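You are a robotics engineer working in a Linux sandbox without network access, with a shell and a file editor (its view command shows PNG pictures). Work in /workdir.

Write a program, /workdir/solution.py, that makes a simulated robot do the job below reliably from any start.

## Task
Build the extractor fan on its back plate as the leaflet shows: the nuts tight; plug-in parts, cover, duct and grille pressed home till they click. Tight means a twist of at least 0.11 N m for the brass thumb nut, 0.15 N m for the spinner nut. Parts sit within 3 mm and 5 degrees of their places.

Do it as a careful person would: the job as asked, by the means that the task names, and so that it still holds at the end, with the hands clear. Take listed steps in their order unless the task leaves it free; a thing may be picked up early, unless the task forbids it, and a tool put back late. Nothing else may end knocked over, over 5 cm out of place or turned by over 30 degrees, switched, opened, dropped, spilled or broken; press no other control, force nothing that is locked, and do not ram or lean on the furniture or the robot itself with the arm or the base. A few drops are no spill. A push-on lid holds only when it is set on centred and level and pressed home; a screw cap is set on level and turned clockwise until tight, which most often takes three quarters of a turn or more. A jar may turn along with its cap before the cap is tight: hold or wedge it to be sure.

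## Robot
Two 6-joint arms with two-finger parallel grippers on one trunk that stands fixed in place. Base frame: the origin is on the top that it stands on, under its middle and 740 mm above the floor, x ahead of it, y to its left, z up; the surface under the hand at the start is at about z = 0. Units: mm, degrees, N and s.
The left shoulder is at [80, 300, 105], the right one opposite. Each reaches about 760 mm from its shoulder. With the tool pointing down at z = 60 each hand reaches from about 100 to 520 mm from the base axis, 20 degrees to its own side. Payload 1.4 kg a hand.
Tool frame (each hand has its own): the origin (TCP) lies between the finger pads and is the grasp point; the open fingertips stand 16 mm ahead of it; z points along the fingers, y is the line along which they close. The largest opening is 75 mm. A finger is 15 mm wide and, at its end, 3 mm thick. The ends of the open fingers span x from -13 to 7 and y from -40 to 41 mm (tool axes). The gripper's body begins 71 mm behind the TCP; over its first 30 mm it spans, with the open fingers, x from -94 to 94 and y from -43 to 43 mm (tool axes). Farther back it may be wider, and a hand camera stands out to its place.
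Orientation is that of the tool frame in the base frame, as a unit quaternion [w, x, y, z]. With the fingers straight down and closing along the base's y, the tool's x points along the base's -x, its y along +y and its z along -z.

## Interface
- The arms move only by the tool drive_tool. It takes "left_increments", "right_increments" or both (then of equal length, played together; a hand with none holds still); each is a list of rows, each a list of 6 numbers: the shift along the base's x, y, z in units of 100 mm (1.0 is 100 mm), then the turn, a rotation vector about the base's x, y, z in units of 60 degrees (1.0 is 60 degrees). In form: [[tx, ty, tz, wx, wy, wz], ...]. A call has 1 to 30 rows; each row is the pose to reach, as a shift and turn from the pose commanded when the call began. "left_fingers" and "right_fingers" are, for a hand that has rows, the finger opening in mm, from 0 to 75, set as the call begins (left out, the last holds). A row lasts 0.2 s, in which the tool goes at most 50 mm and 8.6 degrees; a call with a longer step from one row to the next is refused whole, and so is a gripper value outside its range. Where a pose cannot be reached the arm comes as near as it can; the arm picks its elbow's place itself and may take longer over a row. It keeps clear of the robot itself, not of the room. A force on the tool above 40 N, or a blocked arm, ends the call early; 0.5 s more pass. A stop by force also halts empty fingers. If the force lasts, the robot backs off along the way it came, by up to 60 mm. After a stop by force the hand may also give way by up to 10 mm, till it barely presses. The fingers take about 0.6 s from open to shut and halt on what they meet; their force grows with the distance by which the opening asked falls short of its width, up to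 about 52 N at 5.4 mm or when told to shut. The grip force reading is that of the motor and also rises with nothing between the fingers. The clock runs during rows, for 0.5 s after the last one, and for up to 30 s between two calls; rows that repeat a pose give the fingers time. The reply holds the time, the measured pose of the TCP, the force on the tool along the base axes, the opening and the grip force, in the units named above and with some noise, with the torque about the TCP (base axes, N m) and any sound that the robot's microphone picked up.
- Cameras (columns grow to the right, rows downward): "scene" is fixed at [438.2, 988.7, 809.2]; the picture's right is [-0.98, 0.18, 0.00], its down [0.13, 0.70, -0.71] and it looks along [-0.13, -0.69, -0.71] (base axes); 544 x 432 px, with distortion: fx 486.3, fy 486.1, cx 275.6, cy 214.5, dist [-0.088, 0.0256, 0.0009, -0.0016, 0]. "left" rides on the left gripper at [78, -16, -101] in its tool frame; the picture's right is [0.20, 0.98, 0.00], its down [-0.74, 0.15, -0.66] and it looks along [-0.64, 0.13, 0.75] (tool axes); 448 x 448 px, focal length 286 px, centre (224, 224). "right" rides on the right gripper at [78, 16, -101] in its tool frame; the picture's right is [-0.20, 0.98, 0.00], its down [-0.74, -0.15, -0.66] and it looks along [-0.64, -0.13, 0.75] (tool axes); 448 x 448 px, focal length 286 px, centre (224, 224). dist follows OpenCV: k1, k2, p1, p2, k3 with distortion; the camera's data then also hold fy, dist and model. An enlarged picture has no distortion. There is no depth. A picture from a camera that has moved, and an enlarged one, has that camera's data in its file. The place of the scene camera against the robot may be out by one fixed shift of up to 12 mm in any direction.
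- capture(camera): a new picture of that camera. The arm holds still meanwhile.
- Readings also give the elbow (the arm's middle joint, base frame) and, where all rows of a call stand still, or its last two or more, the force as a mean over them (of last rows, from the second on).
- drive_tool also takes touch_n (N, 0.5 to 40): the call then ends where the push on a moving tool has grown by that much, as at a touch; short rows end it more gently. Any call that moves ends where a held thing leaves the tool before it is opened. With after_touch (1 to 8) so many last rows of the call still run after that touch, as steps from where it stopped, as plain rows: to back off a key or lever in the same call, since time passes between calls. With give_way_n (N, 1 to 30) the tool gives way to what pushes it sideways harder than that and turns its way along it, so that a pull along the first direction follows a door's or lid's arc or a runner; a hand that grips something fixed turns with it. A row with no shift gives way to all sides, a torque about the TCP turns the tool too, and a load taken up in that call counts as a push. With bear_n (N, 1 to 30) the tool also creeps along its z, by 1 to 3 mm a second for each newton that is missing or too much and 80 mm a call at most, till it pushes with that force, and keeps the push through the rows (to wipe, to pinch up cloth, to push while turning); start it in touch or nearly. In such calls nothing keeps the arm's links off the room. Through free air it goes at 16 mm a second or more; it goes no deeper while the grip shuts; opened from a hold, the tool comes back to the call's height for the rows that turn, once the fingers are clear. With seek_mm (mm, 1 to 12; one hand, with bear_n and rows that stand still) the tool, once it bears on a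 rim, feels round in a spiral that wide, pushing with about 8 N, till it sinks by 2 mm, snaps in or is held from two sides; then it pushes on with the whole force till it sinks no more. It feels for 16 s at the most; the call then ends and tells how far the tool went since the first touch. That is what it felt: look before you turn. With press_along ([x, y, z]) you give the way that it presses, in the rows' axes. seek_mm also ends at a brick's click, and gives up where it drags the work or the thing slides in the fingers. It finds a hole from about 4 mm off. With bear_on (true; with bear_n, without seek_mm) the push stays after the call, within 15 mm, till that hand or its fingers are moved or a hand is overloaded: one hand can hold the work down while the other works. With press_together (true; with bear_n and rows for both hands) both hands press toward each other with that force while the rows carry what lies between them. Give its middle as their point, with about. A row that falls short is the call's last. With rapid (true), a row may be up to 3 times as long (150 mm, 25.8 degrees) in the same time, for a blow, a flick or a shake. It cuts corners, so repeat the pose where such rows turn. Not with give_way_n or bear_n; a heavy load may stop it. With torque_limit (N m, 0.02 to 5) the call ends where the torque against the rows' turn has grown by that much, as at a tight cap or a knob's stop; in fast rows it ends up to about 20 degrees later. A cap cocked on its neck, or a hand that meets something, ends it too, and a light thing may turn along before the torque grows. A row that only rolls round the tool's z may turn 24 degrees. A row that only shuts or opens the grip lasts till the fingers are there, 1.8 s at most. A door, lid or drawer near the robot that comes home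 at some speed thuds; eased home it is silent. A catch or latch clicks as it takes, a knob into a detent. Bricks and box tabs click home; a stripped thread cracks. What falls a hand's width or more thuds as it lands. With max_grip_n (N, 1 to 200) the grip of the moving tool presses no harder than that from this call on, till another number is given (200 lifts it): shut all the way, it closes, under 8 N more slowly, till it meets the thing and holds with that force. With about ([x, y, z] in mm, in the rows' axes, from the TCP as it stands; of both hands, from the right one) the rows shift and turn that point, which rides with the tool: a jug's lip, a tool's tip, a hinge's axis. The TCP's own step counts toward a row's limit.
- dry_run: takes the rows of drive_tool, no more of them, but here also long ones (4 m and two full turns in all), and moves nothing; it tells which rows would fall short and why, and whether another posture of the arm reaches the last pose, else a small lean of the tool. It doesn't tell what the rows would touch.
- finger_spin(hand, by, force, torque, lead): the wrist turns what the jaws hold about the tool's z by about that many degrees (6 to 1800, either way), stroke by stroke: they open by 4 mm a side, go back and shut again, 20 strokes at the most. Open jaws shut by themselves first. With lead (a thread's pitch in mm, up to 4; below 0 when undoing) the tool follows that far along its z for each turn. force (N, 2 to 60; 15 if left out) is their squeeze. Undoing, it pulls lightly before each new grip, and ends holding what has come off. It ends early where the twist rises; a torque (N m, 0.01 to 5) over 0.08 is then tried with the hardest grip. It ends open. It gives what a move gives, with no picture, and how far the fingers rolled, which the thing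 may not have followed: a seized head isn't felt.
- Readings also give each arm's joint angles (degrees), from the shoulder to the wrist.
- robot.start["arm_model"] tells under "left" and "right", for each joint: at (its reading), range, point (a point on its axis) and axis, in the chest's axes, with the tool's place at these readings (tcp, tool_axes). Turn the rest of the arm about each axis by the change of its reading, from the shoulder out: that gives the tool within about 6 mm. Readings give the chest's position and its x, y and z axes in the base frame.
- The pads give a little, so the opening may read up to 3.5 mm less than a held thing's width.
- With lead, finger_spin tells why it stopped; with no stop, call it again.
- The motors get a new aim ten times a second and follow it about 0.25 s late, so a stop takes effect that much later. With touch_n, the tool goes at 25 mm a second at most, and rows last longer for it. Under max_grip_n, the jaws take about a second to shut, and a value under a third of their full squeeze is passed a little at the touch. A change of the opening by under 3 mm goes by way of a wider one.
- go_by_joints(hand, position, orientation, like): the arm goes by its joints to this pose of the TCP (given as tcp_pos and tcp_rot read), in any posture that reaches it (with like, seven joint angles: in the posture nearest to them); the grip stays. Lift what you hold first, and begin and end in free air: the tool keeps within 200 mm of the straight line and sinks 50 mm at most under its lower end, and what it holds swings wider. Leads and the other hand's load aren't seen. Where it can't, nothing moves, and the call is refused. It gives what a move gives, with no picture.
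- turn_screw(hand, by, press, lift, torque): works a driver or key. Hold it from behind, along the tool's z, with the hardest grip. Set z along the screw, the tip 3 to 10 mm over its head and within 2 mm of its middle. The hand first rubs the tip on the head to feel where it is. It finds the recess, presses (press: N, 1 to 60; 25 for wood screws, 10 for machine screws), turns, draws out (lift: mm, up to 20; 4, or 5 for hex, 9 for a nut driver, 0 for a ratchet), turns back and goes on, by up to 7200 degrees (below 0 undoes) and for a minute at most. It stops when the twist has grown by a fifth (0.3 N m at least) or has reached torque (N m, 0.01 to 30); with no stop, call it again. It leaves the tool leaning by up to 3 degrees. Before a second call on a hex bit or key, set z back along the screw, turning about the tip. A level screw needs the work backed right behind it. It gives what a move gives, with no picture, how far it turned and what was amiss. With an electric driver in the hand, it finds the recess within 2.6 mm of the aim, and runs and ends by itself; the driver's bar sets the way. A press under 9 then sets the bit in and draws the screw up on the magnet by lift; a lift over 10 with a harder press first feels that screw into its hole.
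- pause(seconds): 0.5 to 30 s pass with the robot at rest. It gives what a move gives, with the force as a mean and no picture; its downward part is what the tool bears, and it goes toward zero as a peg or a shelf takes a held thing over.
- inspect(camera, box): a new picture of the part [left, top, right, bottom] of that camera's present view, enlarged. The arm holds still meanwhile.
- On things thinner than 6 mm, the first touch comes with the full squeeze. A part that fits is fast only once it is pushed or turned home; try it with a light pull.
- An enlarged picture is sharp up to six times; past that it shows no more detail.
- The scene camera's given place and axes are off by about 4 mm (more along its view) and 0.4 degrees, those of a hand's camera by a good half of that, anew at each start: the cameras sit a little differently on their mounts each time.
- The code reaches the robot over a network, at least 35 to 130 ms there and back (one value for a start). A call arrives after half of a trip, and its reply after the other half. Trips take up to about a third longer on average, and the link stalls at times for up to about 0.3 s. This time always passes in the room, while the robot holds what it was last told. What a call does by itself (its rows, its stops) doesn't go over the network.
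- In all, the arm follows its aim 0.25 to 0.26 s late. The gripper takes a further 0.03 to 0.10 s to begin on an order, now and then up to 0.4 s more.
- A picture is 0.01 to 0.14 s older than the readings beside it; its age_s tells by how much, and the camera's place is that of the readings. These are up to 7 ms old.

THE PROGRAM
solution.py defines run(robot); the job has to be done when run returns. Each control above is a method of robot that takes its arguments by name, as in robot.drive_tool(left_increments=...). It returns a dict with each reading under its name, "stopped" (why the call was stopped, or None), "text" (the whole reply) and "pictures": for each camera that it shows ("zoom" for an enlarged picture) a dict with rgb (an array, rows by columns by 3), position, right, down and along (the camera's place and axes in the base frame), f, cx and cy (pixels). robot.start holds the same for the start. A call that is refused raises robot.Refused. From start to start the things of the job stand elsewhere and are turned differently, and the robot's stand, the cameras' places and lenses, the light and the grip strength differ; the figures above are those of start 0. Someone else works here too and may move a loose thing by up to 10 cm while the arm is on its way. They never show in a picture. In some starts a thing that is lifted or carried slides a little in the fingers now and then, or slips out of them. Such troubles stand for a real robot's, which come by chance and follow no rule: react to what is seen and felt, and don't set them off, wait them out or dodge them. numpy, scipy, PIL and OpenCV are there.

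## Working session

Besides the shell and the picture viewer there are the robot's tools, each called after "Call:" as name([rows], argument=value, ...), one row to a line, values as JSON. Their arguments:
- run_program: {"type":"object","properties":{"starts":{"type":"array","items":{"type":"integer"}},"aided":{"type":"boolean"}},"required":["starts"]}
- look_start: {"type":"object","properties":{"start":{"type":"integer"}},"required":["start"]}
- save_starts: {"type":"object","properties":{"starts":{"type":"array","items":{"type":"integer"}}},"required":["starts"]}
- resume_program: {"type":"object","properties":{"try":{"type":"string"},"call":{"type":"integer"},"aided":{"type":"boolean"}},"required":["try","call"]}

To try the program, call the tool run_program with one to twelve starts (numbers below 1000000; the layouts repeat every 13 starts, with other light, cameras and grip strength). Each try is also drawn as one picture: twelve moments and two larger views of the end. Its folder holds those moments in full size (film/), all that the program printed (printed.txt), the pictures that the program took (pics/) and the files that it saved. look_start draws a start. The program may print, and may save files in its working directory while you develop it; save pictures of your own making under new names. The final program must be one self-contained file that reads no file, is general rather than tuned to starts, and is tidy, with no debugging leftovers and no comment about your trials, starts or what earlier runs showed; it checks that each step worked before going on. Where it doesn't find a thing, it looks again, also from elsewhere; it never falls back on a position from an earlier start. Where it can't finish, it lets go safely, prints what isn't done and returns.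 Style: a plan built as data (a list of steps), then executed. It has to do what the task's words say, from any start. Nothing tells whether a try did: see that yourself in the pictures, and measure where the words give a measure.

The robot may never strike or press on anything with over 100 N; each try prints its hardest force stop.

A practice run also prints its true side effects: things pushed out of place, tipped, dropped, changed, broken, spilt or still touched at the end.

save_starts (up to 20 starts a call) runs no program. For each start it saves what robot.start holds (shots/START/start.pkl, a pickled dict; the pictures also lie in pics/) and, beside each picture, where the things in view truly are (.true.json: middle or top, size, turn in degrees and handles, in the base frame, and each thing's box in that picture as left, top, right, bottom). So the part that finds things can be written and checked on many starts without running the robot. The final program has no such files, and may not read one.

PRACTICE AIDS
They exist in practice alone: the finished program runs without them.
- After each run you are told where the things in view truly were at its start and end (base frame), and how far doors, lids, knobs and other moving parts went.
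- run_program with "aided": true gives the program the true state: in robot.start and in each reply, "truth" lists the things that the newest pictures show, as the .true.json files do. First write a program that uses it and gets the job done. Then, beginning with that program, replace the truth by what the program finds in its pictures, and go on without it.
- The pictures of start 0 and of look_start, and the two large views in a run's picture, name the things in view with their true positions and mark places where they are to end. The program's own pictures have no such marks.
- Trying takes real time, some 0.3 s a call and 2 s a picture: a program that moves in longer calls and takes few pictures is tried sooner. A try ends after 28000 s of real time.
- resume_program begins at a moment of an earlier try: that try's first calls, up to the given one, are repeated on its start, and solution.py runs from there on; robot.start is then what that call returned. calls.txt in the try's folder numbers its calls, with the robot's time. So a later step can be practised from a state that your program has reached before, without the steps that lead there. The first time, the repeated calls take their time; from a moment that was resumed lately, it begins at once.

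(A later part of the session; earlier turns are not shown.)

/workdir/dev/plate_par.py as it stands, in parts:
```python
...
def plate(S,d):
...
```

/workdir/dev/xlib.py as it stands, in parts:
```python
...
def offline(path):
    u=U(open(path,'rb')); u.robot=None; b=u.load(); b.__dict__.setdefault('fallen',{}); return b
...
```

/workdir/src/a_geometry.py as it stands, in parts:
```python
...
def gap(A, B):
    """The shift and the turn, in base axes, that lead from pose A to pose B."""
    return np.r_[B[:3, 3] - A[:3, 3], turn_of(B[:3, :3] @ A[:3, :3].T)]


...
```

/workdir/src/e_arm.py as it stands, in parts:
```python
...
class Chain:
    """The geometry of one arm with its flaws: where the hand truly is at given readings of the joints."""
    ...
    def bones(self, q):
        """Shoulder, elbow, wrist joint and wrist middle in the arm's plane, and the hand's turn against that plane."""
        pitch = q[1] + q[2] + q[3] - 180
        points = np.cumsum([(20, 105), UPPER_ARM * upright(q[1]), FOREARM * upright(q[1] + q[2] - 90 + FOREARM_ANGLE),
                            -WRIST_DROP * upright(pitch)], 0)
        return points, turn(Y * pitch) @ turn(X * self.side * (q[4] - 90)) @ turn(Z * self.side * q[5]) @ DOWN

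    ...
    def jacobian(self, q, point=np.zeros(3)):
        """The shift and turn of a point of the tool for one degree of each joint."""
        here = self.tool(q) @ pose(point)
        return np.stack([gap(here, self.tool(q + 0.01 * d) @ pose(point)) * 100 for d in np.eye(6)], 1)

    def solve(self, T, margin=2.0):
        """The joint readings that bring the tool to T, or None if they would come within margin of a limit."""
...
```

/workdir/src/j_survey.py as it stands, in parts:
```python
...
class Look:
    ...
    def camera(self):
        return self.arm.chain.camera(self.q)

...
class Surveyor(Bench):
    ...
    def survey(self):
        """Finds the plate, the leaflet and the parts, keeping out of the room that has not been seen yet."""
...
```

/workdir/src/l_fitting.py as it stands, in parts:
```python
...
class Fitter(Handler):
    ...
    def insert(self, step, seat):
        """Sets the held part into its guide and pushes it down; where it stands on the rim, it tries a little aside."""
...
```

```bash
cd /workdir; grep -v "    look\|stroke\|PRINT" runs/050_start58/log.txt | awk '/STEP 3 /{p=1} p' | cut -c1-170 | head -24; echo; grep -v "    look\|stroke\|PRINT\|STEP 3 motor$" runs/050_start54/log.txt | awk '/pick left motor/{p=1} p' | cut -c1-175 | head -24;  grep -v "    look\|stroke\|PRINT\|sight m\|push\|trim" runs/050_start54/log.txt | awk '/does not go in/{p=1} p' | cut -c1-190 | head -70
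```

```text
  346 STEP 3 motor
  346   pick left motor [384. -90.] tilt 8 skew 0
  353    loose motor m 0.09 515 moved [ -3.7  -2.4   0.    0.    0.  -40. ] rise -2.2 up [0. 0. 1.] d020
  353     notice pic 49 + - motor(384,-90|0.24)
  353 TROUBLE Trouble('the motor is not where it was') ['install', 'fetch', 'pick', 'reach_for']
  353 STEP 3 motor
  364     notice pic 50 + motor(384,-88|0.51) -
  372   pick left motor [384. -88.] tilt 8 skew 0
  386    loose motor m 0.14 487 moved [8.2 8.3 0.  0.  0.  5.5] rise -2.0 up [0. 0. 1.] d021
  386     notice pic 52 + - motor(384,-88|0.23)
  386 TROUBLE Trouble('the motor is not where it was') ['install', 'fetch', 'pick', 'reach_for']
  386 STEP 3 motor
  394     notice pic 53 + capacitor(276,-167|0.46) - capacitor(267,-202|0.17)
  394    loose capacitor m 0.15 99 moved [-0.2  1.5  0.   0.   0.   0. ] rise 0.1 up [0. 0. 1.] d022
  394    loose cover m 0.01 196 moved [-4.3 -1.5  0.   0.   0.  49.9] rise -1.9 up [0. 0. 1.] d023
  405     notice pic 56 + damp sensor(230,-17|0.67) capacitor(267,-201|0.62) - damp sensor(241,-3|0.24) capacitor(276,-167|0.03)
  412     notice pic 57 + damp sensor(243,-2|0.61) impeller(503,33|0.35) - damp sensor(230,-17|0.35) impeller(509,18|0.21)
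  412    loose impeller m 0.17 265 moved [ 0.6 -1.2  0.   0.   0.  11.3] rise -2.8 up [0. 0. 1.] d024
  421     notice pic 59 + damp sensor(231,-13|0.79) impeller(505,17|0.67) motor(384,-88|0.49) - damp sensor(243,-2|0.34)
  421    loose motor m 0.51 656 moved [-1.3 -0.4  0.   0.   0.   0.1] rise 0.4 up [0. 0. 1.] d025
  429   pick left motor [382. -88.] tilt -15 skew 0
  436    loose motor m 0.09 594 moved [-3.  -2.3  0.   0.   0.  29.9] rise -0.6 up [0. 0. 1.] d026
  436     notice pic 62 + - motor(382,-88|0.13)
  436 TROUBLE Trouble('the motor is not where it was') ['install', 'fetch', 'pick', 'reach_for']

  447   pick left motor [123. 196.] tilt 8 skew 0
  455    loose motor m 0.59 383 moved [-0.4  1.6  0.   0.   0.   0.5] rise -0.5 up [0. 0. 1.] d021
  463     trim 2 pulses, off [ 1.  -1.1  2.4 -0.7 -0.6  0.1] droop [ 0.  -0.6  0.   0.   0.   0. ]
  470    held w 40.7 m 0.62 off [-3.3  0.5  0.2  0.  -7.4  1.5] d022
  477    WATCH m 0.11 best 0.36 moved [ -1.2  -0.9  -4.    1.5 -11.4  -0.9] d023
  477    sight m 0.88 1064 jump [-1.7  3.2 -1.7] held 0.36 rel [ 5.9  4.4 37.3] lean [-10.9  -6.1] yaw 1.6 d024
  481    WATCH m 0.24 best 0.36 moved [0. 0. 0. 0. 0. 0.] d025
  481    sight m 0.87 968 jump [-0.4  0.4  0.5] held 0.24 rel [ 5.4  3.5 17.3] lean [-1.9 -0.6] yaw -0.4 d026
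  487     trim 4 pulses, off [-0.6 -6.3  3.1 -1.9 -0.2 -0.1]
  487    WATCH m 0.21 best 0.31 moved [0. 0. 0. 0. 0. 0.] d027
  487    sight m 0.88 933 jump [0.4 0.1 0.1] held 0.21 rel [ 5.3  3.7 18.1] lean [-1.2 -1.4] yaw -0.2 d028
  492     trim 4 pulses, off [-0.8 -6.2  3.1 -1.9 -0.2 -0.1]
  494    WATCH m 0.23 best 0.32 moved [0. 0. 0. 0. 0. 0.] d029
  494    sight m 0.87 939 jump [ 0.1  0.3 -0.1] held 0.23 rel [ 5.   3.9 18. ] lean [-1.2 -1.2] yaw -0.1 d030
  499     trim 4 pulses, off [-0.6 -7.1  2.9 -1.8 -0.2 -0.3] droop [0.  0.  0.7 0.  0.  0. ]
  499    WATCH m 0.22 best 0.32 moved [0. 0. 0. 0. 0. 0.] d031
  499    sight m 0.86 934 jump [-0.1  0.1 -0.1] held 0.22 rel [ 4.9  4.  18.1] lean [-1.1 -1.4] yaw -0.2 d032
  505     trim 4 pulses, off [-0.5 -7.1  2.9 -1.7 -0.1 -0.3] droop [0.  0.  0.7 0.  0.  0. ]
  507    WATCH m 0.19 best 0.33 moved [0. 0. 0. 0. 0. 0.] d033
  507    sight m 0.86 946 jump [-0.1 -0.2  0.1] held 0.19 rel [ 4.8  4.  17.9] lean [-1.1 -1. ] yaw -0.3 d034
  513     trim 4 pulses, off [-0.5 -5.4  3.  -1.5  0.  -0.4] droop [0.  0.  0.7 0.  0.  0. ]
  513    WATCH m 0.20 best 0.31 moved [0. 0. 0. 0. 0. 0.] d035
  513    sight m 0.86 941 jump [0.2 0.1 0.1] held 0.20 rel [ 4.8  4.  18. ] lean [-1.1 -1.1] yaw -0.3 d036
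  518     trim 4 pulses, off [-0.7 -5.6  3.  -1.5 -0.1 -0.2] droop [0.  0.  0.7 0.  0.  0. ]
  571 TROUBLE Trouble('the motor does not go in') ['install', 'insert']
  574   put_down left motor
  588    WATCH m 0.19 best 0.71 moved [-6.   0.9  1.1 -2.5 -8.6  2.8] d053
  601    put at [460. 359.] up [0. 0. 1.] [([450.0, 364.0, 39.0], 75.0, 0)]
  601 STEP 3 motor
  601   pick left motor [460. 359.] tilt 0 skew 0
  607    loose motor m 0.69 658 moved [ 0.6  0.3  0.   0.   0.  -0.2] rise -2.2 up [0. 0. 1.] d054
  628    held w 41.2 m 0.70 off [-2.1  0.5 -5.5  0.2 -0.9  0.4] d055
  631       reply left w 0.0 [457.3 309.9 150.1] F [-4.8, 0.3, -3.4] | stopped in row 9 (left hand): the held thing left the tool; the commanded pose is now the measured one | ['stopped in r
  632 TROUBLE Trouble('the motor has slipped in the fingers, or out of them') ['install', 'approach', 'travel', 'check_move', 'check_hold']
  633 STEP 3 motor
  637     notice pic 95 + motor(531,349|0.67)up[ 0.   0.9 -0.4] -
  647   pick left motor [531. 349.] tilt -24 skew 0 up [ 0.   0.9 -0.4] -> [ 0.   0.9 -0.4]
  650    loose motor m 0.63 479 moved [ 0.3 -2.8  0.   0.   0.  -0.3] rise -2.8 up [ 0.   0.9 -0.4] d056
  668    WATCH m 0.51 best 0.52 moved [0. 0. 0. 0. 0. 0.] d057
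  668    held w 41.1 m 0.51 off [-3.4  0.6 -2.8 -0.1  2.9  0. ] d058
  673   put_down left motor
  691    put at [454. 395.] up [ 0.   0.9 -0.4] [([458.0, 359.0, 28.0], 6.0, 112)]
  697   pick left motor [454. 395.] tilt 31 skew 0 up [ 0.   0.9 -0.4] -> [0. 0. 1.]
  703    loose motor m 0.45 340 moved [-0.9  3.8  0.   0.   0.   0. ] rise -2.9 up [ 0.   0.9 -0.4] d059
  727 TROUBLE Trouble('the fingers have no good hold on the motor') ['install', 'fetch', 'bring_near', 'pick']
  727 STEP 3 motor
  734    loose motor m 0.37 545 moved [ 0.  -0.4  0.   0.   0.  -2.2] rise 0.0 up [ 0.   0.9 -0.4] d060
  987       reply right w 9.7 [ 273.3 -498.5  213.8] F [1.9, -1.4, 3.0] | stopped in row 22 (right hand): the arm was blocked; the commanded pose is now the measured one | ['the right forear
  988       reply right w 9.7 [ 272.6 -499.7  213.8] F [0.5, -0.7, 2.1] | None | ['stops so far: 1']
  988 TROUBLE Trouble('the right arm was stopped: stopped in row 22 (right hand): the arm was blocked; the commanded pose is now the measured one') ['install', 'fetch', 'find', 'search', 'lo
  989       reply right w 9.7 [ 272.8 -499.2  213.9] F [0.5, -0.4, 0.5] | None | ['stops so far: 1']
  989 STEP 3 motor
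  994       reply right w 9.7 [ 254.2 -332.7  169.4] F [0.0, -1.1, 0.5] | None | ['stops so far: 1']
  999       reply right w 9.7 [ 478.2 -408.7  242.8] F [-0.5, -0.1, -0.3] | None | ['stops so far: 1']
 1012       reply right w 9.7 [ 301.6 -430.8  164.3] F [-1.0, 0.4, 1.5] | None | ['stops so far: 1']
 1028       reply left w 10.1 [557.1 167.7 233. ] F [4.3, -0.3, 3.5] | None | ['stops so far: 1']
 1043       reply left w 10.1 [155.1 -32.4 236.6] F [0.2, 0.4, -0.1] | None | ['stops so far: 1']
 1052       reply right w 9.7 [ 404.4 -386.8  162.8] F [1.3, 0.2, 0.8] | None | ['stops so far: 1']
 1070       reply left w 10.1 [333.9 298.3 157.6] F [-0.2, -0.2, 0.0] | None | ['stops so far: 1']
 1078       reply left w 10.1 [558.3 169.4 150.3] F [-1.5, 0.8, -0.3] | None | ['stops so far: 1']
 1086       reply left w 10.1 [133.2  48.2 156.9] F [-0.1, 0.6, 1.8] | None | ['stops so far: 1']
 1097       reply left w 10.1 [259.3 268.3 182.2] F [-0.2, -0.9, -3.5] | None | ['stops so far: 1']
 1103       reply left w 10.1 [193.  442.2 228.9] F [2.0, -0.6, -2.1] | None | ['stops so far: 1']
 1107       reply left w 10.1 [127.8 488.8 247.1] F [0.9, 1.0, 0.5] | None | ['stops so far: 1']
 1114       reply left w 10.1 [572.7 298.4 156.7] F [0.6, -0.1, 0.5] | None | ['stops so far: 1']
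 1128       reply right w 9.7 [ 478.1 -408.   240.1] F [-0.1, -0.8, 0.3] | None | ['stops so far: 1']
 1144       reply left w 10.1 [300.7 -66.4 190.2] F [0.4, -0.7, -2.0] | None | ['stops so far: 1']
 1149       reply left w 10.1 [  65.6 -122.5  230.6] F [0.8, 4.1, -5.5] | None | ['stops so far: 1']
 1156       reply left w 10.1 [234.2 203.3 158.9] F [-1.5, 0.8, -0.2] | None | ['stops so far: 1']
 1164       reply left w 10.1 [373.1 599.8 157.2] F [-2.8, -4.2, -3.1] | None | ['stops so far: 1']
 1164     notice pic 141 + motor(456,401|0.36)up[ 0.   0.9 -0.4] -
 1164    loose motor m 0.71 326 moved [-0.3 -1.1  0.   0.   0.   0.6] rise -1.5 up [ 0.   0.9 -0.4] d061
 1182       reply right w 9.7 [ 253.8 -331.7  168.5] F [-2.7, 1.4, -0.7] | None | ['stops so far: 1']
 1187       reply left w 10.1 [255.4 330.2 168.7] F [-1.3, 1.0, -1.1] | None | ['stops so far: 1']
 1187   pick left motor [456. 400.] tilt -44 skew 0 up [ 0.   0.9 -0.4] -> [0. 0. 1.]
 1193       reply left w 58.5 [463.9 319.8  67.5] F [-2.6, 1.6, -0.5] | None | ['stops so far: 1']
 1193    loose motor m 0.19 704 moved [-7.7  0.   0.   0.   0.   5.9] rise -1.3 up [ 0.   0.9 -0.4] d062
 1193     notice pic 144 + - motor(456,400|0.29)up[ 0.   0.9 -0.4]
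 1193 TROUBLE Trouble('the motor is not where it was') ['install', 'fetch', 'bring_near', 'pick', 'reach_for']
 1193 SKIPPED motor
 1193 END cpu 438 339 calls 144 pics 231 MB
```

```bash
cd /workdir; python dev/d.py 050_start58 20 21 25 26 050_start54 21 22 23 26 56 59 60 62; sed -n 8,44p src/c_models.py | grep -n "motor_model" -A12
```

```text
30:def motor_model():
31-    solids = [Round(21, 0, 15.3, STEEL, (60, 66, 60), bevel=0.5), Round(21.2, 15.3, 24.5, COPPER, COPPER),
32-              Round(21, 24.5, 30.8, IRON, (80, 80, 76), bevel=1.8), Round(8.8, 30.8, 35, IRON, IRON, bevel=0.5),
33-              Round(3.9, 35, 78, IRON, (80, 84, 78), bevel=1.2)]
34-    for angle, stud in zip(STUD_ANGLES, STUDS):
35-        solids += [Round(8.9, 8, 11, STEEL, at=stud[:2], bore=3.9, bevel=0.3, step=1),
36-                   block((15, 39), (-7.1, 7.1), (8, 11), STEEL, standing(0, 0, angle), bevel=0.5)]
37-    return Model(solids)
```

View /tmp/d.png

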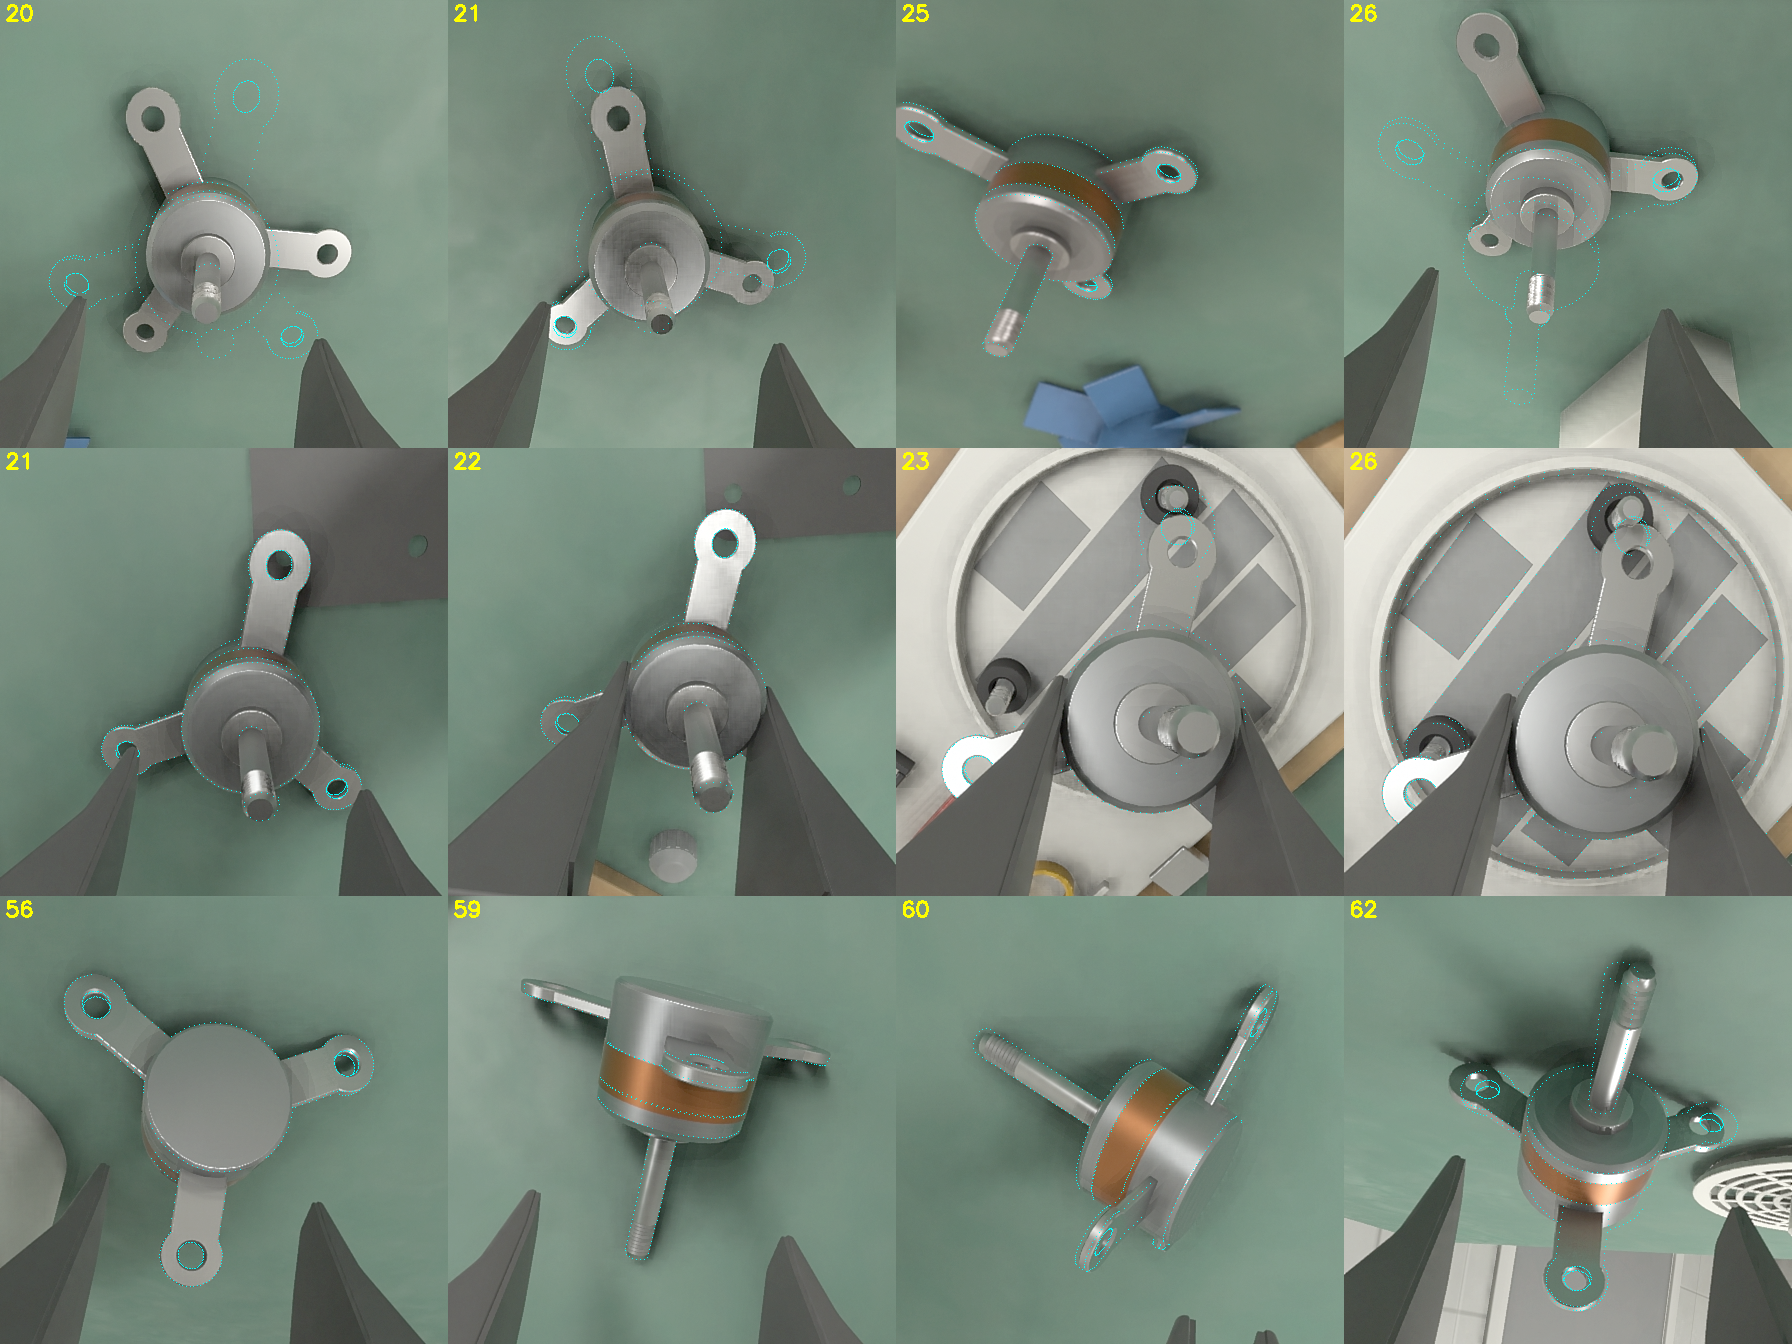

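```bash
cd /workdir; cat src/f_gauge.py; cat > /tmp/t4.py <<'E'
import sys; sys.path.insert(0,'/workdir/dev')
from xlib import *
np.set_printoptions(linewidth=200,suppress=True)
for n in (58,52,56):
    b=offline(f'runs/050_start{n}/survey.state')
    for a in b.arms: print(n,a.name,((a.chain.flaws-FLAW_MEAN)/FLAW_SPREAD).round(1))
    if n==58:
      for s in b.gauge.sightings:
        print('  ',s.arm.name,s.q.round(),'m %.2f'%s.match,gap(b.plate,s.arm.chain.camera(s.q)@s.plate).round(1) if hasattr(s,'plate') else s.__dict__.keys())
E
python /tmp/t4.py; grep "SURVEY" runs/050_start58/log.txt | cut -c1-200; grep "sight m" runs/050_start58/log.txt | head -3
```

```text
# ---------------------------------------------------------------------------------------------- calibration

@dataclass
class Sighting:
    """A camera's pose in the plate's frame, as fitted to a picture taken at the joint readings q."""
    arm: Arm
    q: np.ndarray
    camera: np.ndarray
    spread: np.ndarray
    match: float


def hand_body(camera, mount, opening):
    return Body(hand_model(round(opening)), camera @ inverse(mount), unsure=True)


def plate_guesses(view, camera):
    """Poses of the plate that pairs of red and yellow patches suggest."""
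    def middles(hue):
        outlines = [view.spot(camera, p, SOCKET_TOP - 2)[:, :2] for p in patches(view.hues[hue], 15)]
        return [np.array(cv2.minAreaRect(o.astype(np.float32))[0]) for o in outlines]

    guesses = []
    for red in middles("red"):
        for yellow in middles("yellow"):
            if 30 < norm(yellow - red) < 52:
                yaw = np.degrees(np.arctan2(*(yellow - red)[::-1])) - 90
                guesses.append(standing(*red, yaw) @ standing(-SOCKET_X, 0))
    return guesses


def acquire_plate(view, camera, mount, opening, expected=None):
    """The camera's pose in the plate's frame, found from a rough pose. Gives None if the plate is not seen."""
    plate, tries = Body(PLATE, np.eye(4)), []
    for guess in plate_guesses(view, camera) + ([] if expected is None else [expected]):
        for yaw in (0, -4, 4, -8, 8):
            rough = standing(SOCKET_X, 0, yaw) @ standing(-SOCKET_X, 0) @ inverse(guess) @ camera
            edges = expected_edges(view, rough, plate, [hand_body(rough, mount, opening)])
            if len(edges.points) > 150:
                shift, merit = best_shift(edges, rough, 12)
                tries.append((merit, rough @ pose(R=turn(np.degrees([shift[1], -shift[0], 0]) / view.f))))
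    for _, rough in sorted(tries, key=lambda t: -t[0])[:3]:
        result = fit([view], rough, [plate], [hand_body(rough, mount, opening)], np.eye(4), [20, 20, 20, 4, 4, 4],
                     [10, 7, 5, 3, 2, 1])
        if result.match > 0.7 and result.count > 150:
            return inverse(result.move) @ rough, result
    return None


class Gauge:
    """Finds the flaws of both arms, and the pose of the plate, from all sightings of the plate."""

    NOISE = np.array([0.4, 0.4, 0.25, 0.05, 0.05, 0.07])

    def __init__(self, arms):
        self.arms, self.sightings, self.plate = arms, [], None

    def misses(self, state):
        to_plate = inverse(standing(*state[:3]))
        chains = {arm: Chain(arm.name, flaws) for arm, flaws in zip(self.arms, state[3:].reshape(len(self.arms), -1))}
        misses = [(chain.flaws - FLAW_MEAN) / FLAW_SPREAD for chain in chains.values()]
        misses += [(chain.tool(arm.home)[:3, 3] - arm.ideal.tool(arm.home)[:3, 3]) / 3 for arm, chain in chains.items()]
        misses += [twist_of(to_plate @ chains[s.arm].camera(s.q) @ inverse(s.camera)) / np.hypot(s.spread, self.NOISE)
                   for s in self.sightings]
        return np.concatenate(misses)

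    def solve(self):
        if self.plate is None:
            first = self.sightings[0]
            self.plate = first.arm.chain.camera(first.q) @ inverse(first.camera)
        state = np.concatenate([self.plate[:2, 3], [yaw_of(self.plate)]] + [arm.chain.flaws for arm in self.arms])
        state = adjust(self.misses, state, 3)
        self.plate = standing(*state[:3])
        for arm, flaws in zip(self.arms, state[3:].reshape(len(self.arms), -1)):
            arm.chain = Chain(arm.name, flaws)
58 left [-0.8 -1.9  0.5  1.3 -1.4 -0.8 23.5  0.3 -0.7  2.   1.2  1.1 -0.3  0.   0.1 -0.2  1.   1.2  0.6  1.7  1.4]
58 right [ 0.2 -0.2 -0.  -0.2  0.6 -1.7 -0.4  0.1 -0.   0.8  0.   1.  -0.2 -0.5 -0.4 -0.4 -0.5  0.1 -0.3  0.3  0.2]
   left [ 19. -22. 114.  73.  87.  39.] m 0.89 dict_keys(['arm', 'q', 'camera', 'spread', 'match'])
   left [ 88. -20. 127.  77. 138. -19.] m 0.86 dict_keys(['arm', 'q', 'camera', 'spread', 'match'])
   left [-48. -21. 125.  76.  43.  22.] m 0.87 dict_keys(['arm', 'q', 'camera', 'spread', 'match'])
   right [ 83.  13.  98.  34. 125. -77.] m 0.85 dict_keys(['arm', 'q', 'camera', 'spread', 'match'])
   right [ 62.  -0. 107.  28.  92. -67.] m 0.83 dict_keys(['arm', 'q', 'camera', 'spread', 'match'])
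   right [ 82.  14.  95.  36. 125. -49.] m 0.82 dict_keys(['arm', 'q', 'camera', 'spread', 'match'])
   right [35. 35. 51. 74. 60. 83.] m 0.84 dict_keys(['arm', 'q', 'camera', 'spread', 'match'])
   right [  41.   26.   61.   69.   62. -111.] m 0.82 dict_keys(['arm', 'q', 'camera', 'spread', 'match'])
   left [ 46. -66. 137.  63. 109. -79.] m 0.87 dict_keys(['arm', 'q', 'camera', 'spread', 'match'])
   left [ -6. -23. 120.  60.  60. -95.] m 0.91 dict_keys(['arm', 'q', 'camera', 'spread', 'match'])
   left [ 58. -19. 108.  77. 124. 111.] m 0.87 dict_keys(['arm', 'q', 'camera', 'spread', 'match'])
52 left [ 0.1  1.  -0.7 -0.1  0.1  0.1  1.6 -0.7 -1.1  0.7 -0.1 -0.1  0.1  0.2 -0.4 -0.1 -0.1 -1.4  0.2 -0.7 -0.6]
52 right [-0.3 -0.2 -0.1  0.9 -0.7 -0.7 -0.2 -0.1 -0.4  1.9  1.  -0.1 -1.3 -0.7 -0.4  1.3  0.1 -0.  -0.3  0.3 -0. ]
56 left [-0.7  0.4 -0.4  0.3 -0.7  0.8  1.4 -0.3 -1.2  0.7  0.4  0.5 -0.4  0.3 -0.2  0.4 -0.5  0.4  1.   1.   0.6]
56 right [-0.2  0.4  0.  -1.8  0.5 -1.2 -0.1 -0.1  0.4  0.3 -1.2  0.2  1.9 -0.7 -0.1  0.1  0.9 -0.5 -1.6  0.3  0.1]
  156 SURVEY 12 looks 11 sightings; plate [379.  222.6] -89.9 leaflet (array([705.7, 184. ]), np.float64(-90.9)) capa(267,-202|0.63) cove(537,-172|0.87) damp(232,-12|0.65) duct(498,424|0.88) gril(302,
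  211    sight m 0.88 833 jump [ -4.3   2.5 -13.7] held 0.99 rel [-3.2 -3.8 50.7] lean [-0.6  2.3] yaw -0.5 d003
  214    sight m 0.86 850 jump [-0.1 -0.4 -0.4] held 0.99 rel [-1.6  0.7 29.3] lean [ 0.2 -0.1] yaw -0.6 d004
  216    sight m 0.88 827 jump [-0.4 -0.3 -0.2] held 0.99 rel [ 0.7 -0.7 29.2] lean [-0.2  0.2] yaw -0.4 d005
```

```bash
cd /workdir; grep -n "def adjust" -A16 src/a_geometry.py; cat > /tmp/t4.py <<'E'
import sys; sys.path.insert(0,'/workdir/dev')
from xlib import *
import glob
np.set_printoptions(linewidth=200,suppress=True)
def load2(ch,q):
    points,R=ch.bones(q); s,e,j,m=points[:,0]; h=m+60*R[0,2]; return e+1.3*j+.9*h-3.2*s
for p in sorted(glob.glob('runs/0[45]*/survey.state')):
    try: b=offline(p)
    except Exception as e: continue
    S0=list(b.gauge.sightings); worst=max(abs((a.chain.flaws-FLAW_MEAN)/FLAW_SPREAD).max() for a in b.arms)
    odd=[s for s in S0 if load2(s.arm.chain,s.q)<150]
    print(p[5:16],'worst %.1f'%worst,len(S0),end=' ')
    if odd:
        b.gauge.sightings=[s for s in S0 if s not in odd] if 0 else [s for s in S0 if all(s is not o for o in odd)]
        for a in b.arms: a.chain=Chain(a.name,FLAW_MEAN)
        for _ in range(3): b.gauge.solve()
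        for s in odd:
            e=gap(s.arm.chain.camera(s.q),b.gauge.plate@s.camera); J=s.arm.chain.jacobian(s.q,s.arm.chain.mount[:3,3]); w=np.repeat([1,5],3)
            print('|',s.arm.name[0],s.q[:3].round(),'load %.0f'%load2(s.arm.chain,s.q),'dq',np.linalg.lstsq(J*w[:,None],e*w,rcond=None)[0].round(1),end=' ')
    print()
E
timeout 500 python /tmp/t4.py
```

```text
104:def adjust(misses, state, rounds=4):
105-    """The state at which the misses, given in standard deviations, are least; large ones count for less."""
106-    for round_number in range(rounds):
107-        miss = misses(state)
108-        J = np.stack([(misses(state + 1e-3 * d) - miss) / 1e-3 for d in np.eye(len(state))], 1)
109-        step, trust = np.zeros(len(state)), np.ones(len(miss))
110-        for _ in range(6 if round_number else 1):
111-            step = -np.linalg.solve(J.T @ (J * trust[:, None]) + 1e-6 * np.eye(len(state)), J.T @ (trust * miss))
112-            trust = 1 / (1 + ((miss + J @ step) / 4) ** 2)
113-        state = state + step
114-    return state
040_start26 worst 1.5 11 
040_start27 worst 2.9 11 | l [-30. -62. 133.] load -201 dq [-1.1 -0.2 -0.1 -0.1 -0.6 -0.7] 
040_start28 worst 2.7 11 | l [ 46. -60. 138.] load -144 dq [ 1.  -0.6  0.1 -0.   0.8  0.7] 
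040_start29 worst 2.8 11 | l [ 24. -37. 133.] load 120 dq [-0.3  0.4 -0.7  0.6 -0.2 -0.2] | l [ 40. -45. 137.] load 32 dq [ 0.2 -0.2  0.1 -0.1 -0.1 -0. ] 
040_start30 worst 1.7 11 | l [ 41. -64. 138.] load -190 dq [-0.5 -0.6 -0.   0.  -0.4 -0.4] 
040_start31 worst 2.9 11 | l [ 19. -49. 136.] load -19 dq [ 0.  -0.5  0.2 -0.2 -0.  -0. ] | l [ 46. -51. 139.] load -38 dq [ 0.4 -0.2 -0.1  0.1  0.2  0.2] 
040_start32 worst 1.6 11 | l [ 27. -32. 115.] load 128 dq [-0.3 -0.1 -0.   0.1 -0.4 -0. ] 
040_start33 worst 2.8 11 | l [ 19. -43. 135.] load 45 dq [-0.1  0.1 -0.1 -0.  -0.1  0.1] 
040_start34 worst 2.0 11 | l [ 41. -64. 137.] load -197 dq [-0.7 -0.5 -0.4  0.4 -0.6 -0.5] 
040_start35 worst 1.7 11 | l [ 21. -42. 135.] load 62 dq [-0.1  0.1 -0.  -0.1 -0.  -0. ] 
040_start36 worst 1.7 11 | l [ 15. -40. 134.] load 82 dq [ 0.   0.5 -0.9  0.7  0.1  0.1] | l [ 35. -42. 136.] load 65 dq [ 0.2 -0.   0.2 -0.2  0.2  0.1] 
040_start37 worst 5.6 11 | l [ 37. -60. 138.] load -151 dq [-1.7 -0.8  0.  -0.4 -1.6 -1.2] 
043_start30 worst 2.4 11 | l [ 42. -64. 138.] load -190 dq [-0.4 -0.5 -0.1 -0.1 -0.2 -0.3] 
044_start38 worst 1.9 11 | l [  5. -53. 137.] load -74 dq [-0.1 -0.3 -0.2  0.4 -0.2 -0. ] 
044_start39 worst 1.7 11 | l [  9. -50. 136.] load -30 dq [-0.7 -0.  -0.7  0.5 -0.6 -0.5] | l [ 35. -53. 138.] load -65 dq [ 0.7 -0.3  0.2 -0.1  0.5  0.4] 
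044_start40 worst 2.8 11 | l [ 32. -63. 135.] load -207 dq [ 1.9 -0.5  0.1  0.1  1.5  1.5] | l [-29. -62. 134.] load -196 dq [ 0.3 -0.5 -0.  -0.   0.4  0.4] 
044_start41 worst 2.6 11 | l [ 16. -50. 136.] load -32 dq [-0.3  0.2 -0.7  0.5 -0.  -0.2] | l [ 51. -60. 139.] load -140 dq [ 1.7 -0.7  0.2  0.   1.4  1.2] 
044_start42 worst 2.9 11 | l [ 24. -37. 132.] load 128 dq [-0.1  0.4 -0.8  0.7 -0.2 -0.1] 
044_start44 worst 2.9 11 | l [ 19. -49. 136.] load -23 dq [ 0.3 -0.5  0.1 -0.2  0.2  0.1] | l [ 45. -51. 138.] load -43 dq [ 0.3  0.2 -0.4  0.3  0.3  0.3] 
044_start45 worst 1.7 11 | l [  9. -32. 114.] load 129 dq [-0.6 -0.1 -0.   0.2 -0.5 -0.6] 
044_start46 worst 3.3 11 | l [ 20. -43. 135.] load 47 dq [-0.1  0.4 -0.2  0.1  0.   0.2] 
044_start47 worst 2.5 11 | l [ 43. -65. 136.] load -211 dq [-0.7 -0.2 -0.5  0.3 -0.7 -0.5] 
044_start48 worst 1.7 11 | l [ 21. -42. 135.] load 64 dq [-0.4  0.3 -0.2  0.1 -0.2 -0.1] 
044_start49 worst 1.5 11 | l [ 15. -40. 134.] load 88 dq [ 0.   0.4 -0.8  0.6  0.1 -0. ] | l [ 35. -41. 136.] load 77 dq [ 0.2 -0.2  0.3 -0.2  0.1  0.1] 
044_start50 worst 5.4 11 | l [ 34. -60. 138.] load -148 dq [-1.3 -0.7 -0.  -0.3 -1.4 -1. ] 
048_start40 worst 2.8 10 | l [ 31. -64. 135.] load -208 dq [ 2.  -0.5  0.2  0.   1.3  1.3] | l [-28. -63. 134.] load -198 dq [-0.  -0.4  0.  -0.1  0.1  0.2] 
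048_start41 worst 2.7 11 | l [ 16. -49. 136.] load -29 dq [ 0.1  0.1 -0.7  0.4  0.1  0. ] | l [ 49. -60. 139.] load -139 dq [ 0.8 -0.5  0.1 -0.2  0.6  0.6] 
048_start42 worst 2.8 11 | l [ 24. -37. 133.] load 124 dq [ 0.   0.3 -0.7  0.6 -0.1  0. ] | l [ 41. -45. 138.] load 30 dq [-0.  -0.1  0.1 -0.  -0.2  0.1] 
048_start45 worst 1.7 11 | l [  8. -32. 114.] load 130 dq [-0.4  0.1 -0.   0.2 -0.3 -0.4] 
050_start52 worst 1.9 11 | l [  7. -51. 138.] load -43 dq [-0.2 -0.1 -0.7  0.7 -0.1 -0.2] 
050_start53 worst 4.4 10 | l [ 47. -66. 136.] load -243 dq [ 4.2  0.1 -0.3  1.1  2.9  3.3] | l [-28. -60. 146.] load -121 dq [ 0.5 -0.6 -0.1  0.2  0.4  0.4] 
050_start54 worst 3.0 11 | l [ 51. -59. 138.] load -135 dq [ 0.8 -0.8  0.2 -0.1  0.7  0.6] 
050_start55 worst 2.7 11 | l [ 24. -37. 133.] load 126 dq [-0.2  0.4 -0.7  0.6 -0.2 -0.2] | l [ 41. -44. 138.] load 40 dq [ 0.5 -0.2  0.1 -0.   0.2  0.2] 
050_start56 worst 1.9 11 | l [ 44. -64. 138.] load -194 dq [ 0.1 -0.2 -0.3  0.2  0.   0.1] 
050_start57 worst 3.0 11 | l [ 18. -49. 136.] load -20 dq [-0.4  0.1 -0.  -0.2 -0.2 -0.1] | l [ 43. -53. 138.] load -68 dq [ 0.1 -0.4 -0.2  0.  -0.   0. ] 
050_start58 worst 23.5 11 | l [ 46. -66. 137.] load -223 dq [ 2.5 -1.1 -0.3  0.   2.   1.7] 
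050_start59 worst 2.9 11 | l [ 20. -43. 135.] load 51 dq [-0.3  0.2 -0.1 -0.1 -0.2  0.1] 
050_start60 worst 2.2 11 | l [ 47. -64. 138.] load -194 dq [-1.  -0.7 -0.3  0.4 -0.9 -0.7] 
050_start61 worst 1.5 11 
050_start62 worst 2.7 11 | l [ 15. -40. 134.] load 89 dq [ 0.2  0.4 -0.9  0.8  0.1  0.2] | l [ 34. -41. 136.] load 76 dq [ 0.3 -0.1  0.1 -0.1  0.2  0.2] 
050_start64 worst 3.3 11 | l [ 40. -58. 138.] load -116 dq [ 0.1 -1.   0.1  0.  -0.   0.3] 
```

```bash
cd /workdir && wc -l src/*.py && cat src/a_geometry.py && cat src/f_gauge.py
```

```text
   114 src/a_geometry.py
   190 src/b_solids.py
    98 src/c_models.py
   223 src/d_vision.py
   302 src/e_arm.py
    77 src/f_gauge.py
   114 src/g_room.py
   198 src/h_grips.py
   120 src/i_bench.py
   379 src/j_survey.py
   257 src/k_handling.py
   386 src/l_fitting.py
    31 src/m_plan.py
  2489 total
"""Builds the extractor fan on its back plate, in the order of the leaflet.

Everything is found with the hand cameras, by fitting solid models to the edges in their pictures.
The back plate serves as the gauge that shows where the hands truly are.
Lengths are in mm, joint angles in degrees; a pose is a 4 x 4 matrix.
"""
from collections import deque
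from contextlib import suppress
from dataclasses import dataclass, replace
from functools import cached_property, lru_cache
from heapq import heappop, heappush
from itertools import islice, product

import cv2
import numpy as np
from scipy.spatial import ConvexHull
from scipy.spatial.transform import Rotation

# ---------------------------------------------------------------------------------------------- geometry

X, Y, Z = np.eye(3)
DOWN = np.diag([-1.0, 1.0, -1.0])


def norm(v):
    return np.linalg.norm(v, axis=-1)


def unit(v):
    return v / np.maximum(norm(v), 1e-12)[..., None]


def turn(degrees):
    """The rotation matrix of a rotation vector given in degrees."""
    return cv2.Rodrigues(np.radians(np.asarray(degrees, float)))[0]


def turn_of(R):
    """The rotation vector, in degrees, of a rotation matrix or a pose."""
    return np.degrees(Rotation.from_matrix(R[..., :3, :3]).as_rotvec())


def pose(p=(0, 0, 0), R=None):
    T = np.eye(4)
    T[:3, 3] = p
    if R is not None:
        T[:3, :3] = R
    return T


def standing(x, y, yaw=0.0, z=0.0):
    return pose((x, y, z), turn(Z * yaw))


def inverse(T):
    return pose(-T[:3, 3] @ T[:3, :3], T[:3, :3].T)


def carry(T, points):
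    return np.asarray(points, float) @ T[:3, :3].T + T[:3, 3]


def twist(step):
    """The pose of a shift and a rotation vector."""
    return pose(step[:3], turn(step[3:]))


def twist_of(T):
    return np.r_[T[:3, 3], turn_of(T)]


def shifted(T, by):
    return pose(T[:3, 3] + by, T[:3, :3])


def gap(A, B):
    """The shift and the turn, in base axes, that lead from pose A to pose B."""
    return np.r_[B[:3, 3] - A[:3, 3], turn_of(B[:3, :3] @ A[:3, :3].T)]


def between(A, B, share):
    step = gap(A, B) * share
    return pose(A[:3, 3] + step[:3], turn(step[3:]) @ A[:3, :3])


def yaw_of(T):
    return np.degrees(np.arctan2(T[1, 0] - T[0, 1], T[0, 0] + T[1, 1]))


def levelled(R, up):
    """The rotation nearest to R that makes a vector point up."""
    return Rotation.align_vectors([Z], [R @ up])[0].as_matrix() @ R


def wrap(angle, period=360.0):
    return (angle + period / 2) % period - period / 2


def heading(degrees):
    a = np.radians(degrees)
    return np.stack([np.cos(a), np.sin(a), np.zeros_like(a)], -1)


def adjust(misses, state, rounds=4):
    """The state at which the misses, given in standard deviations, are least; large ones count for less."""
    for round_number in range(rounds):
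        miss = misses(state)
        J = np.stack([(misses(state + 1e-3 * d) - miss) / 1e-3 for d in np.eye(len(state))], 1)
        step, trust = np.zeros(len(state)), np.ones(len(miss))
        for _ in range(6 if round_number else 1):
            step = -np.linalg.solve(J.T @ (J * trust[:, None]) + 1e-6 * np.eye(len(state)), J.T @ (trust * miss))
            trust = 1 / (1 + ((miss + J @ step) / 4) ** 2)
        state = state + step
    return state


# ---------------------------------------------------------------------------------------------- calibration

@dataclass
class Sighting:
    """A camera's pose in the plate's frame, as fitted to a picture taken at the joint readings q."""
    arm: Arm
    q: np.ndarray
    camera: np.ndarray
    spread: np.ndarray
    match: float


def hand_body(camera, mount, opening):
    return Body(hand_model(round(opening)), camera @ inverse(mount), unsure=True)


def plate_guesses(view, camera):
    """Poses of the plate that pairs of red and yellow patches suggest."""
    def middles(hue):
        outlines = [view.spot(camera, p, SOCKET_TOP - 2)[:, :2] for p in patches(view.hues[hue], 15)]
        return [np.array(cv2.minAreaRect(o.astype(np.float32))[0]) for o in outlines]

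    guesses = []
    for red in middles("red"):
        for yellow in middles("yellow"):
            if 30 < norm(yellow - red) < 52:
                yaw = np.degrees(np.arctan2(*(yellow - red)[::-1])) - 90
                guesses.append(standing(*red, yaw) @ standing(-SOCKET_X, 0))
    return guesses


def acquire_plate(view, camera, mount, opening, expected=None):
    """The camera's pose in the plate's frame, found from a rough pose. Gives None if the plate is not seen."""
    plate, tries = Body(PLATE, np.eye(4)), []
    for guess in plate_guesses(view, camera) + ([] if expected is None else [expected]):
        for yaw in (0, -4, 4, -8, 8):
            rough = standing(SOCKET_X, 0, yaw) @ standing(-SOCKET_X, 0) @ inverse(guess) @ camera
            edges = expected_edges(view, rough, plate, [hand_body(rough, mount, opening)])
            if len(edges.points) > 150:
                shift, merit = best_shift(edges, rough, 12)
                tries.append((merit, rough @ pose(R=turn(np.degrees([shift[1], -shift[0], 0]) / view.f))))
    for _, rough in sorted(tries, key=lambda t: -t[0])[:3]:
        result = fit([view], rough, [plate], [hand_body(rough, mount, opening)], np.eye(4), [20, 20, 20, 4, 4, 4],
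                     [10, 7, 5, 3, 2, 1])
        if result.match > 0.7 and result.count > 150:
            return inverse(result.move) @ rough, result
    return None


class Gauge:
    """Finds the flaws of both arms, and the pose of the plate, from all sightings of the plate."""

    NOISE = np.array([0.4, 0.4, 0.25, 0.05, 0.05, 0.07])

    def __init__(self, arms):
        self.arms, self.sightings, self.plate = arms, [], None

    def misses(self, state):
        to_plate = inverse(standing(*state[:3]))
        chains = {arm: Chain(arm.name, flaws) for arm, flaws in zip(self.arms, state[3:].reshape(len(self.arms), -1))}
        misses = [(chain.flaws - FLAW_MEAN) / FLAW_SPREAD for chain in chains.values()]
        misses += [(chain.tool(arm.home)[:3, 3] - arm.ideal.tool(arm.home)[:3, 3]) / 3 for arm, chain in chains.items()]
        misses += [twist_of(to_plate @ chains[s.arm].camera(s.q) @ inverse(s.camera)) / np.hypot(s.spread, self.NOISE)
                   for s in self.sightings]
        return np.concatenate(misses)

    def solve(self):
        if self.plate is None:
            first = self.sightings[0]
            self.plate = first.arm.chain.camera(first.q) @ inverse(first.camera)
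        state = np.concatenate([self.plate[:2, 3], [yaw_of(self.plate)]] + [arm.chain.flaws for arm in self.arms])
        state = adjust(self.misses, state, 3)
        self.plate = standing(*state[:3])
        for arm, flaws in zip(self.arms, state[3:].reshape(len(self.arms), -1)):
            arm.chain = Chain(arm.name, flaws)
```

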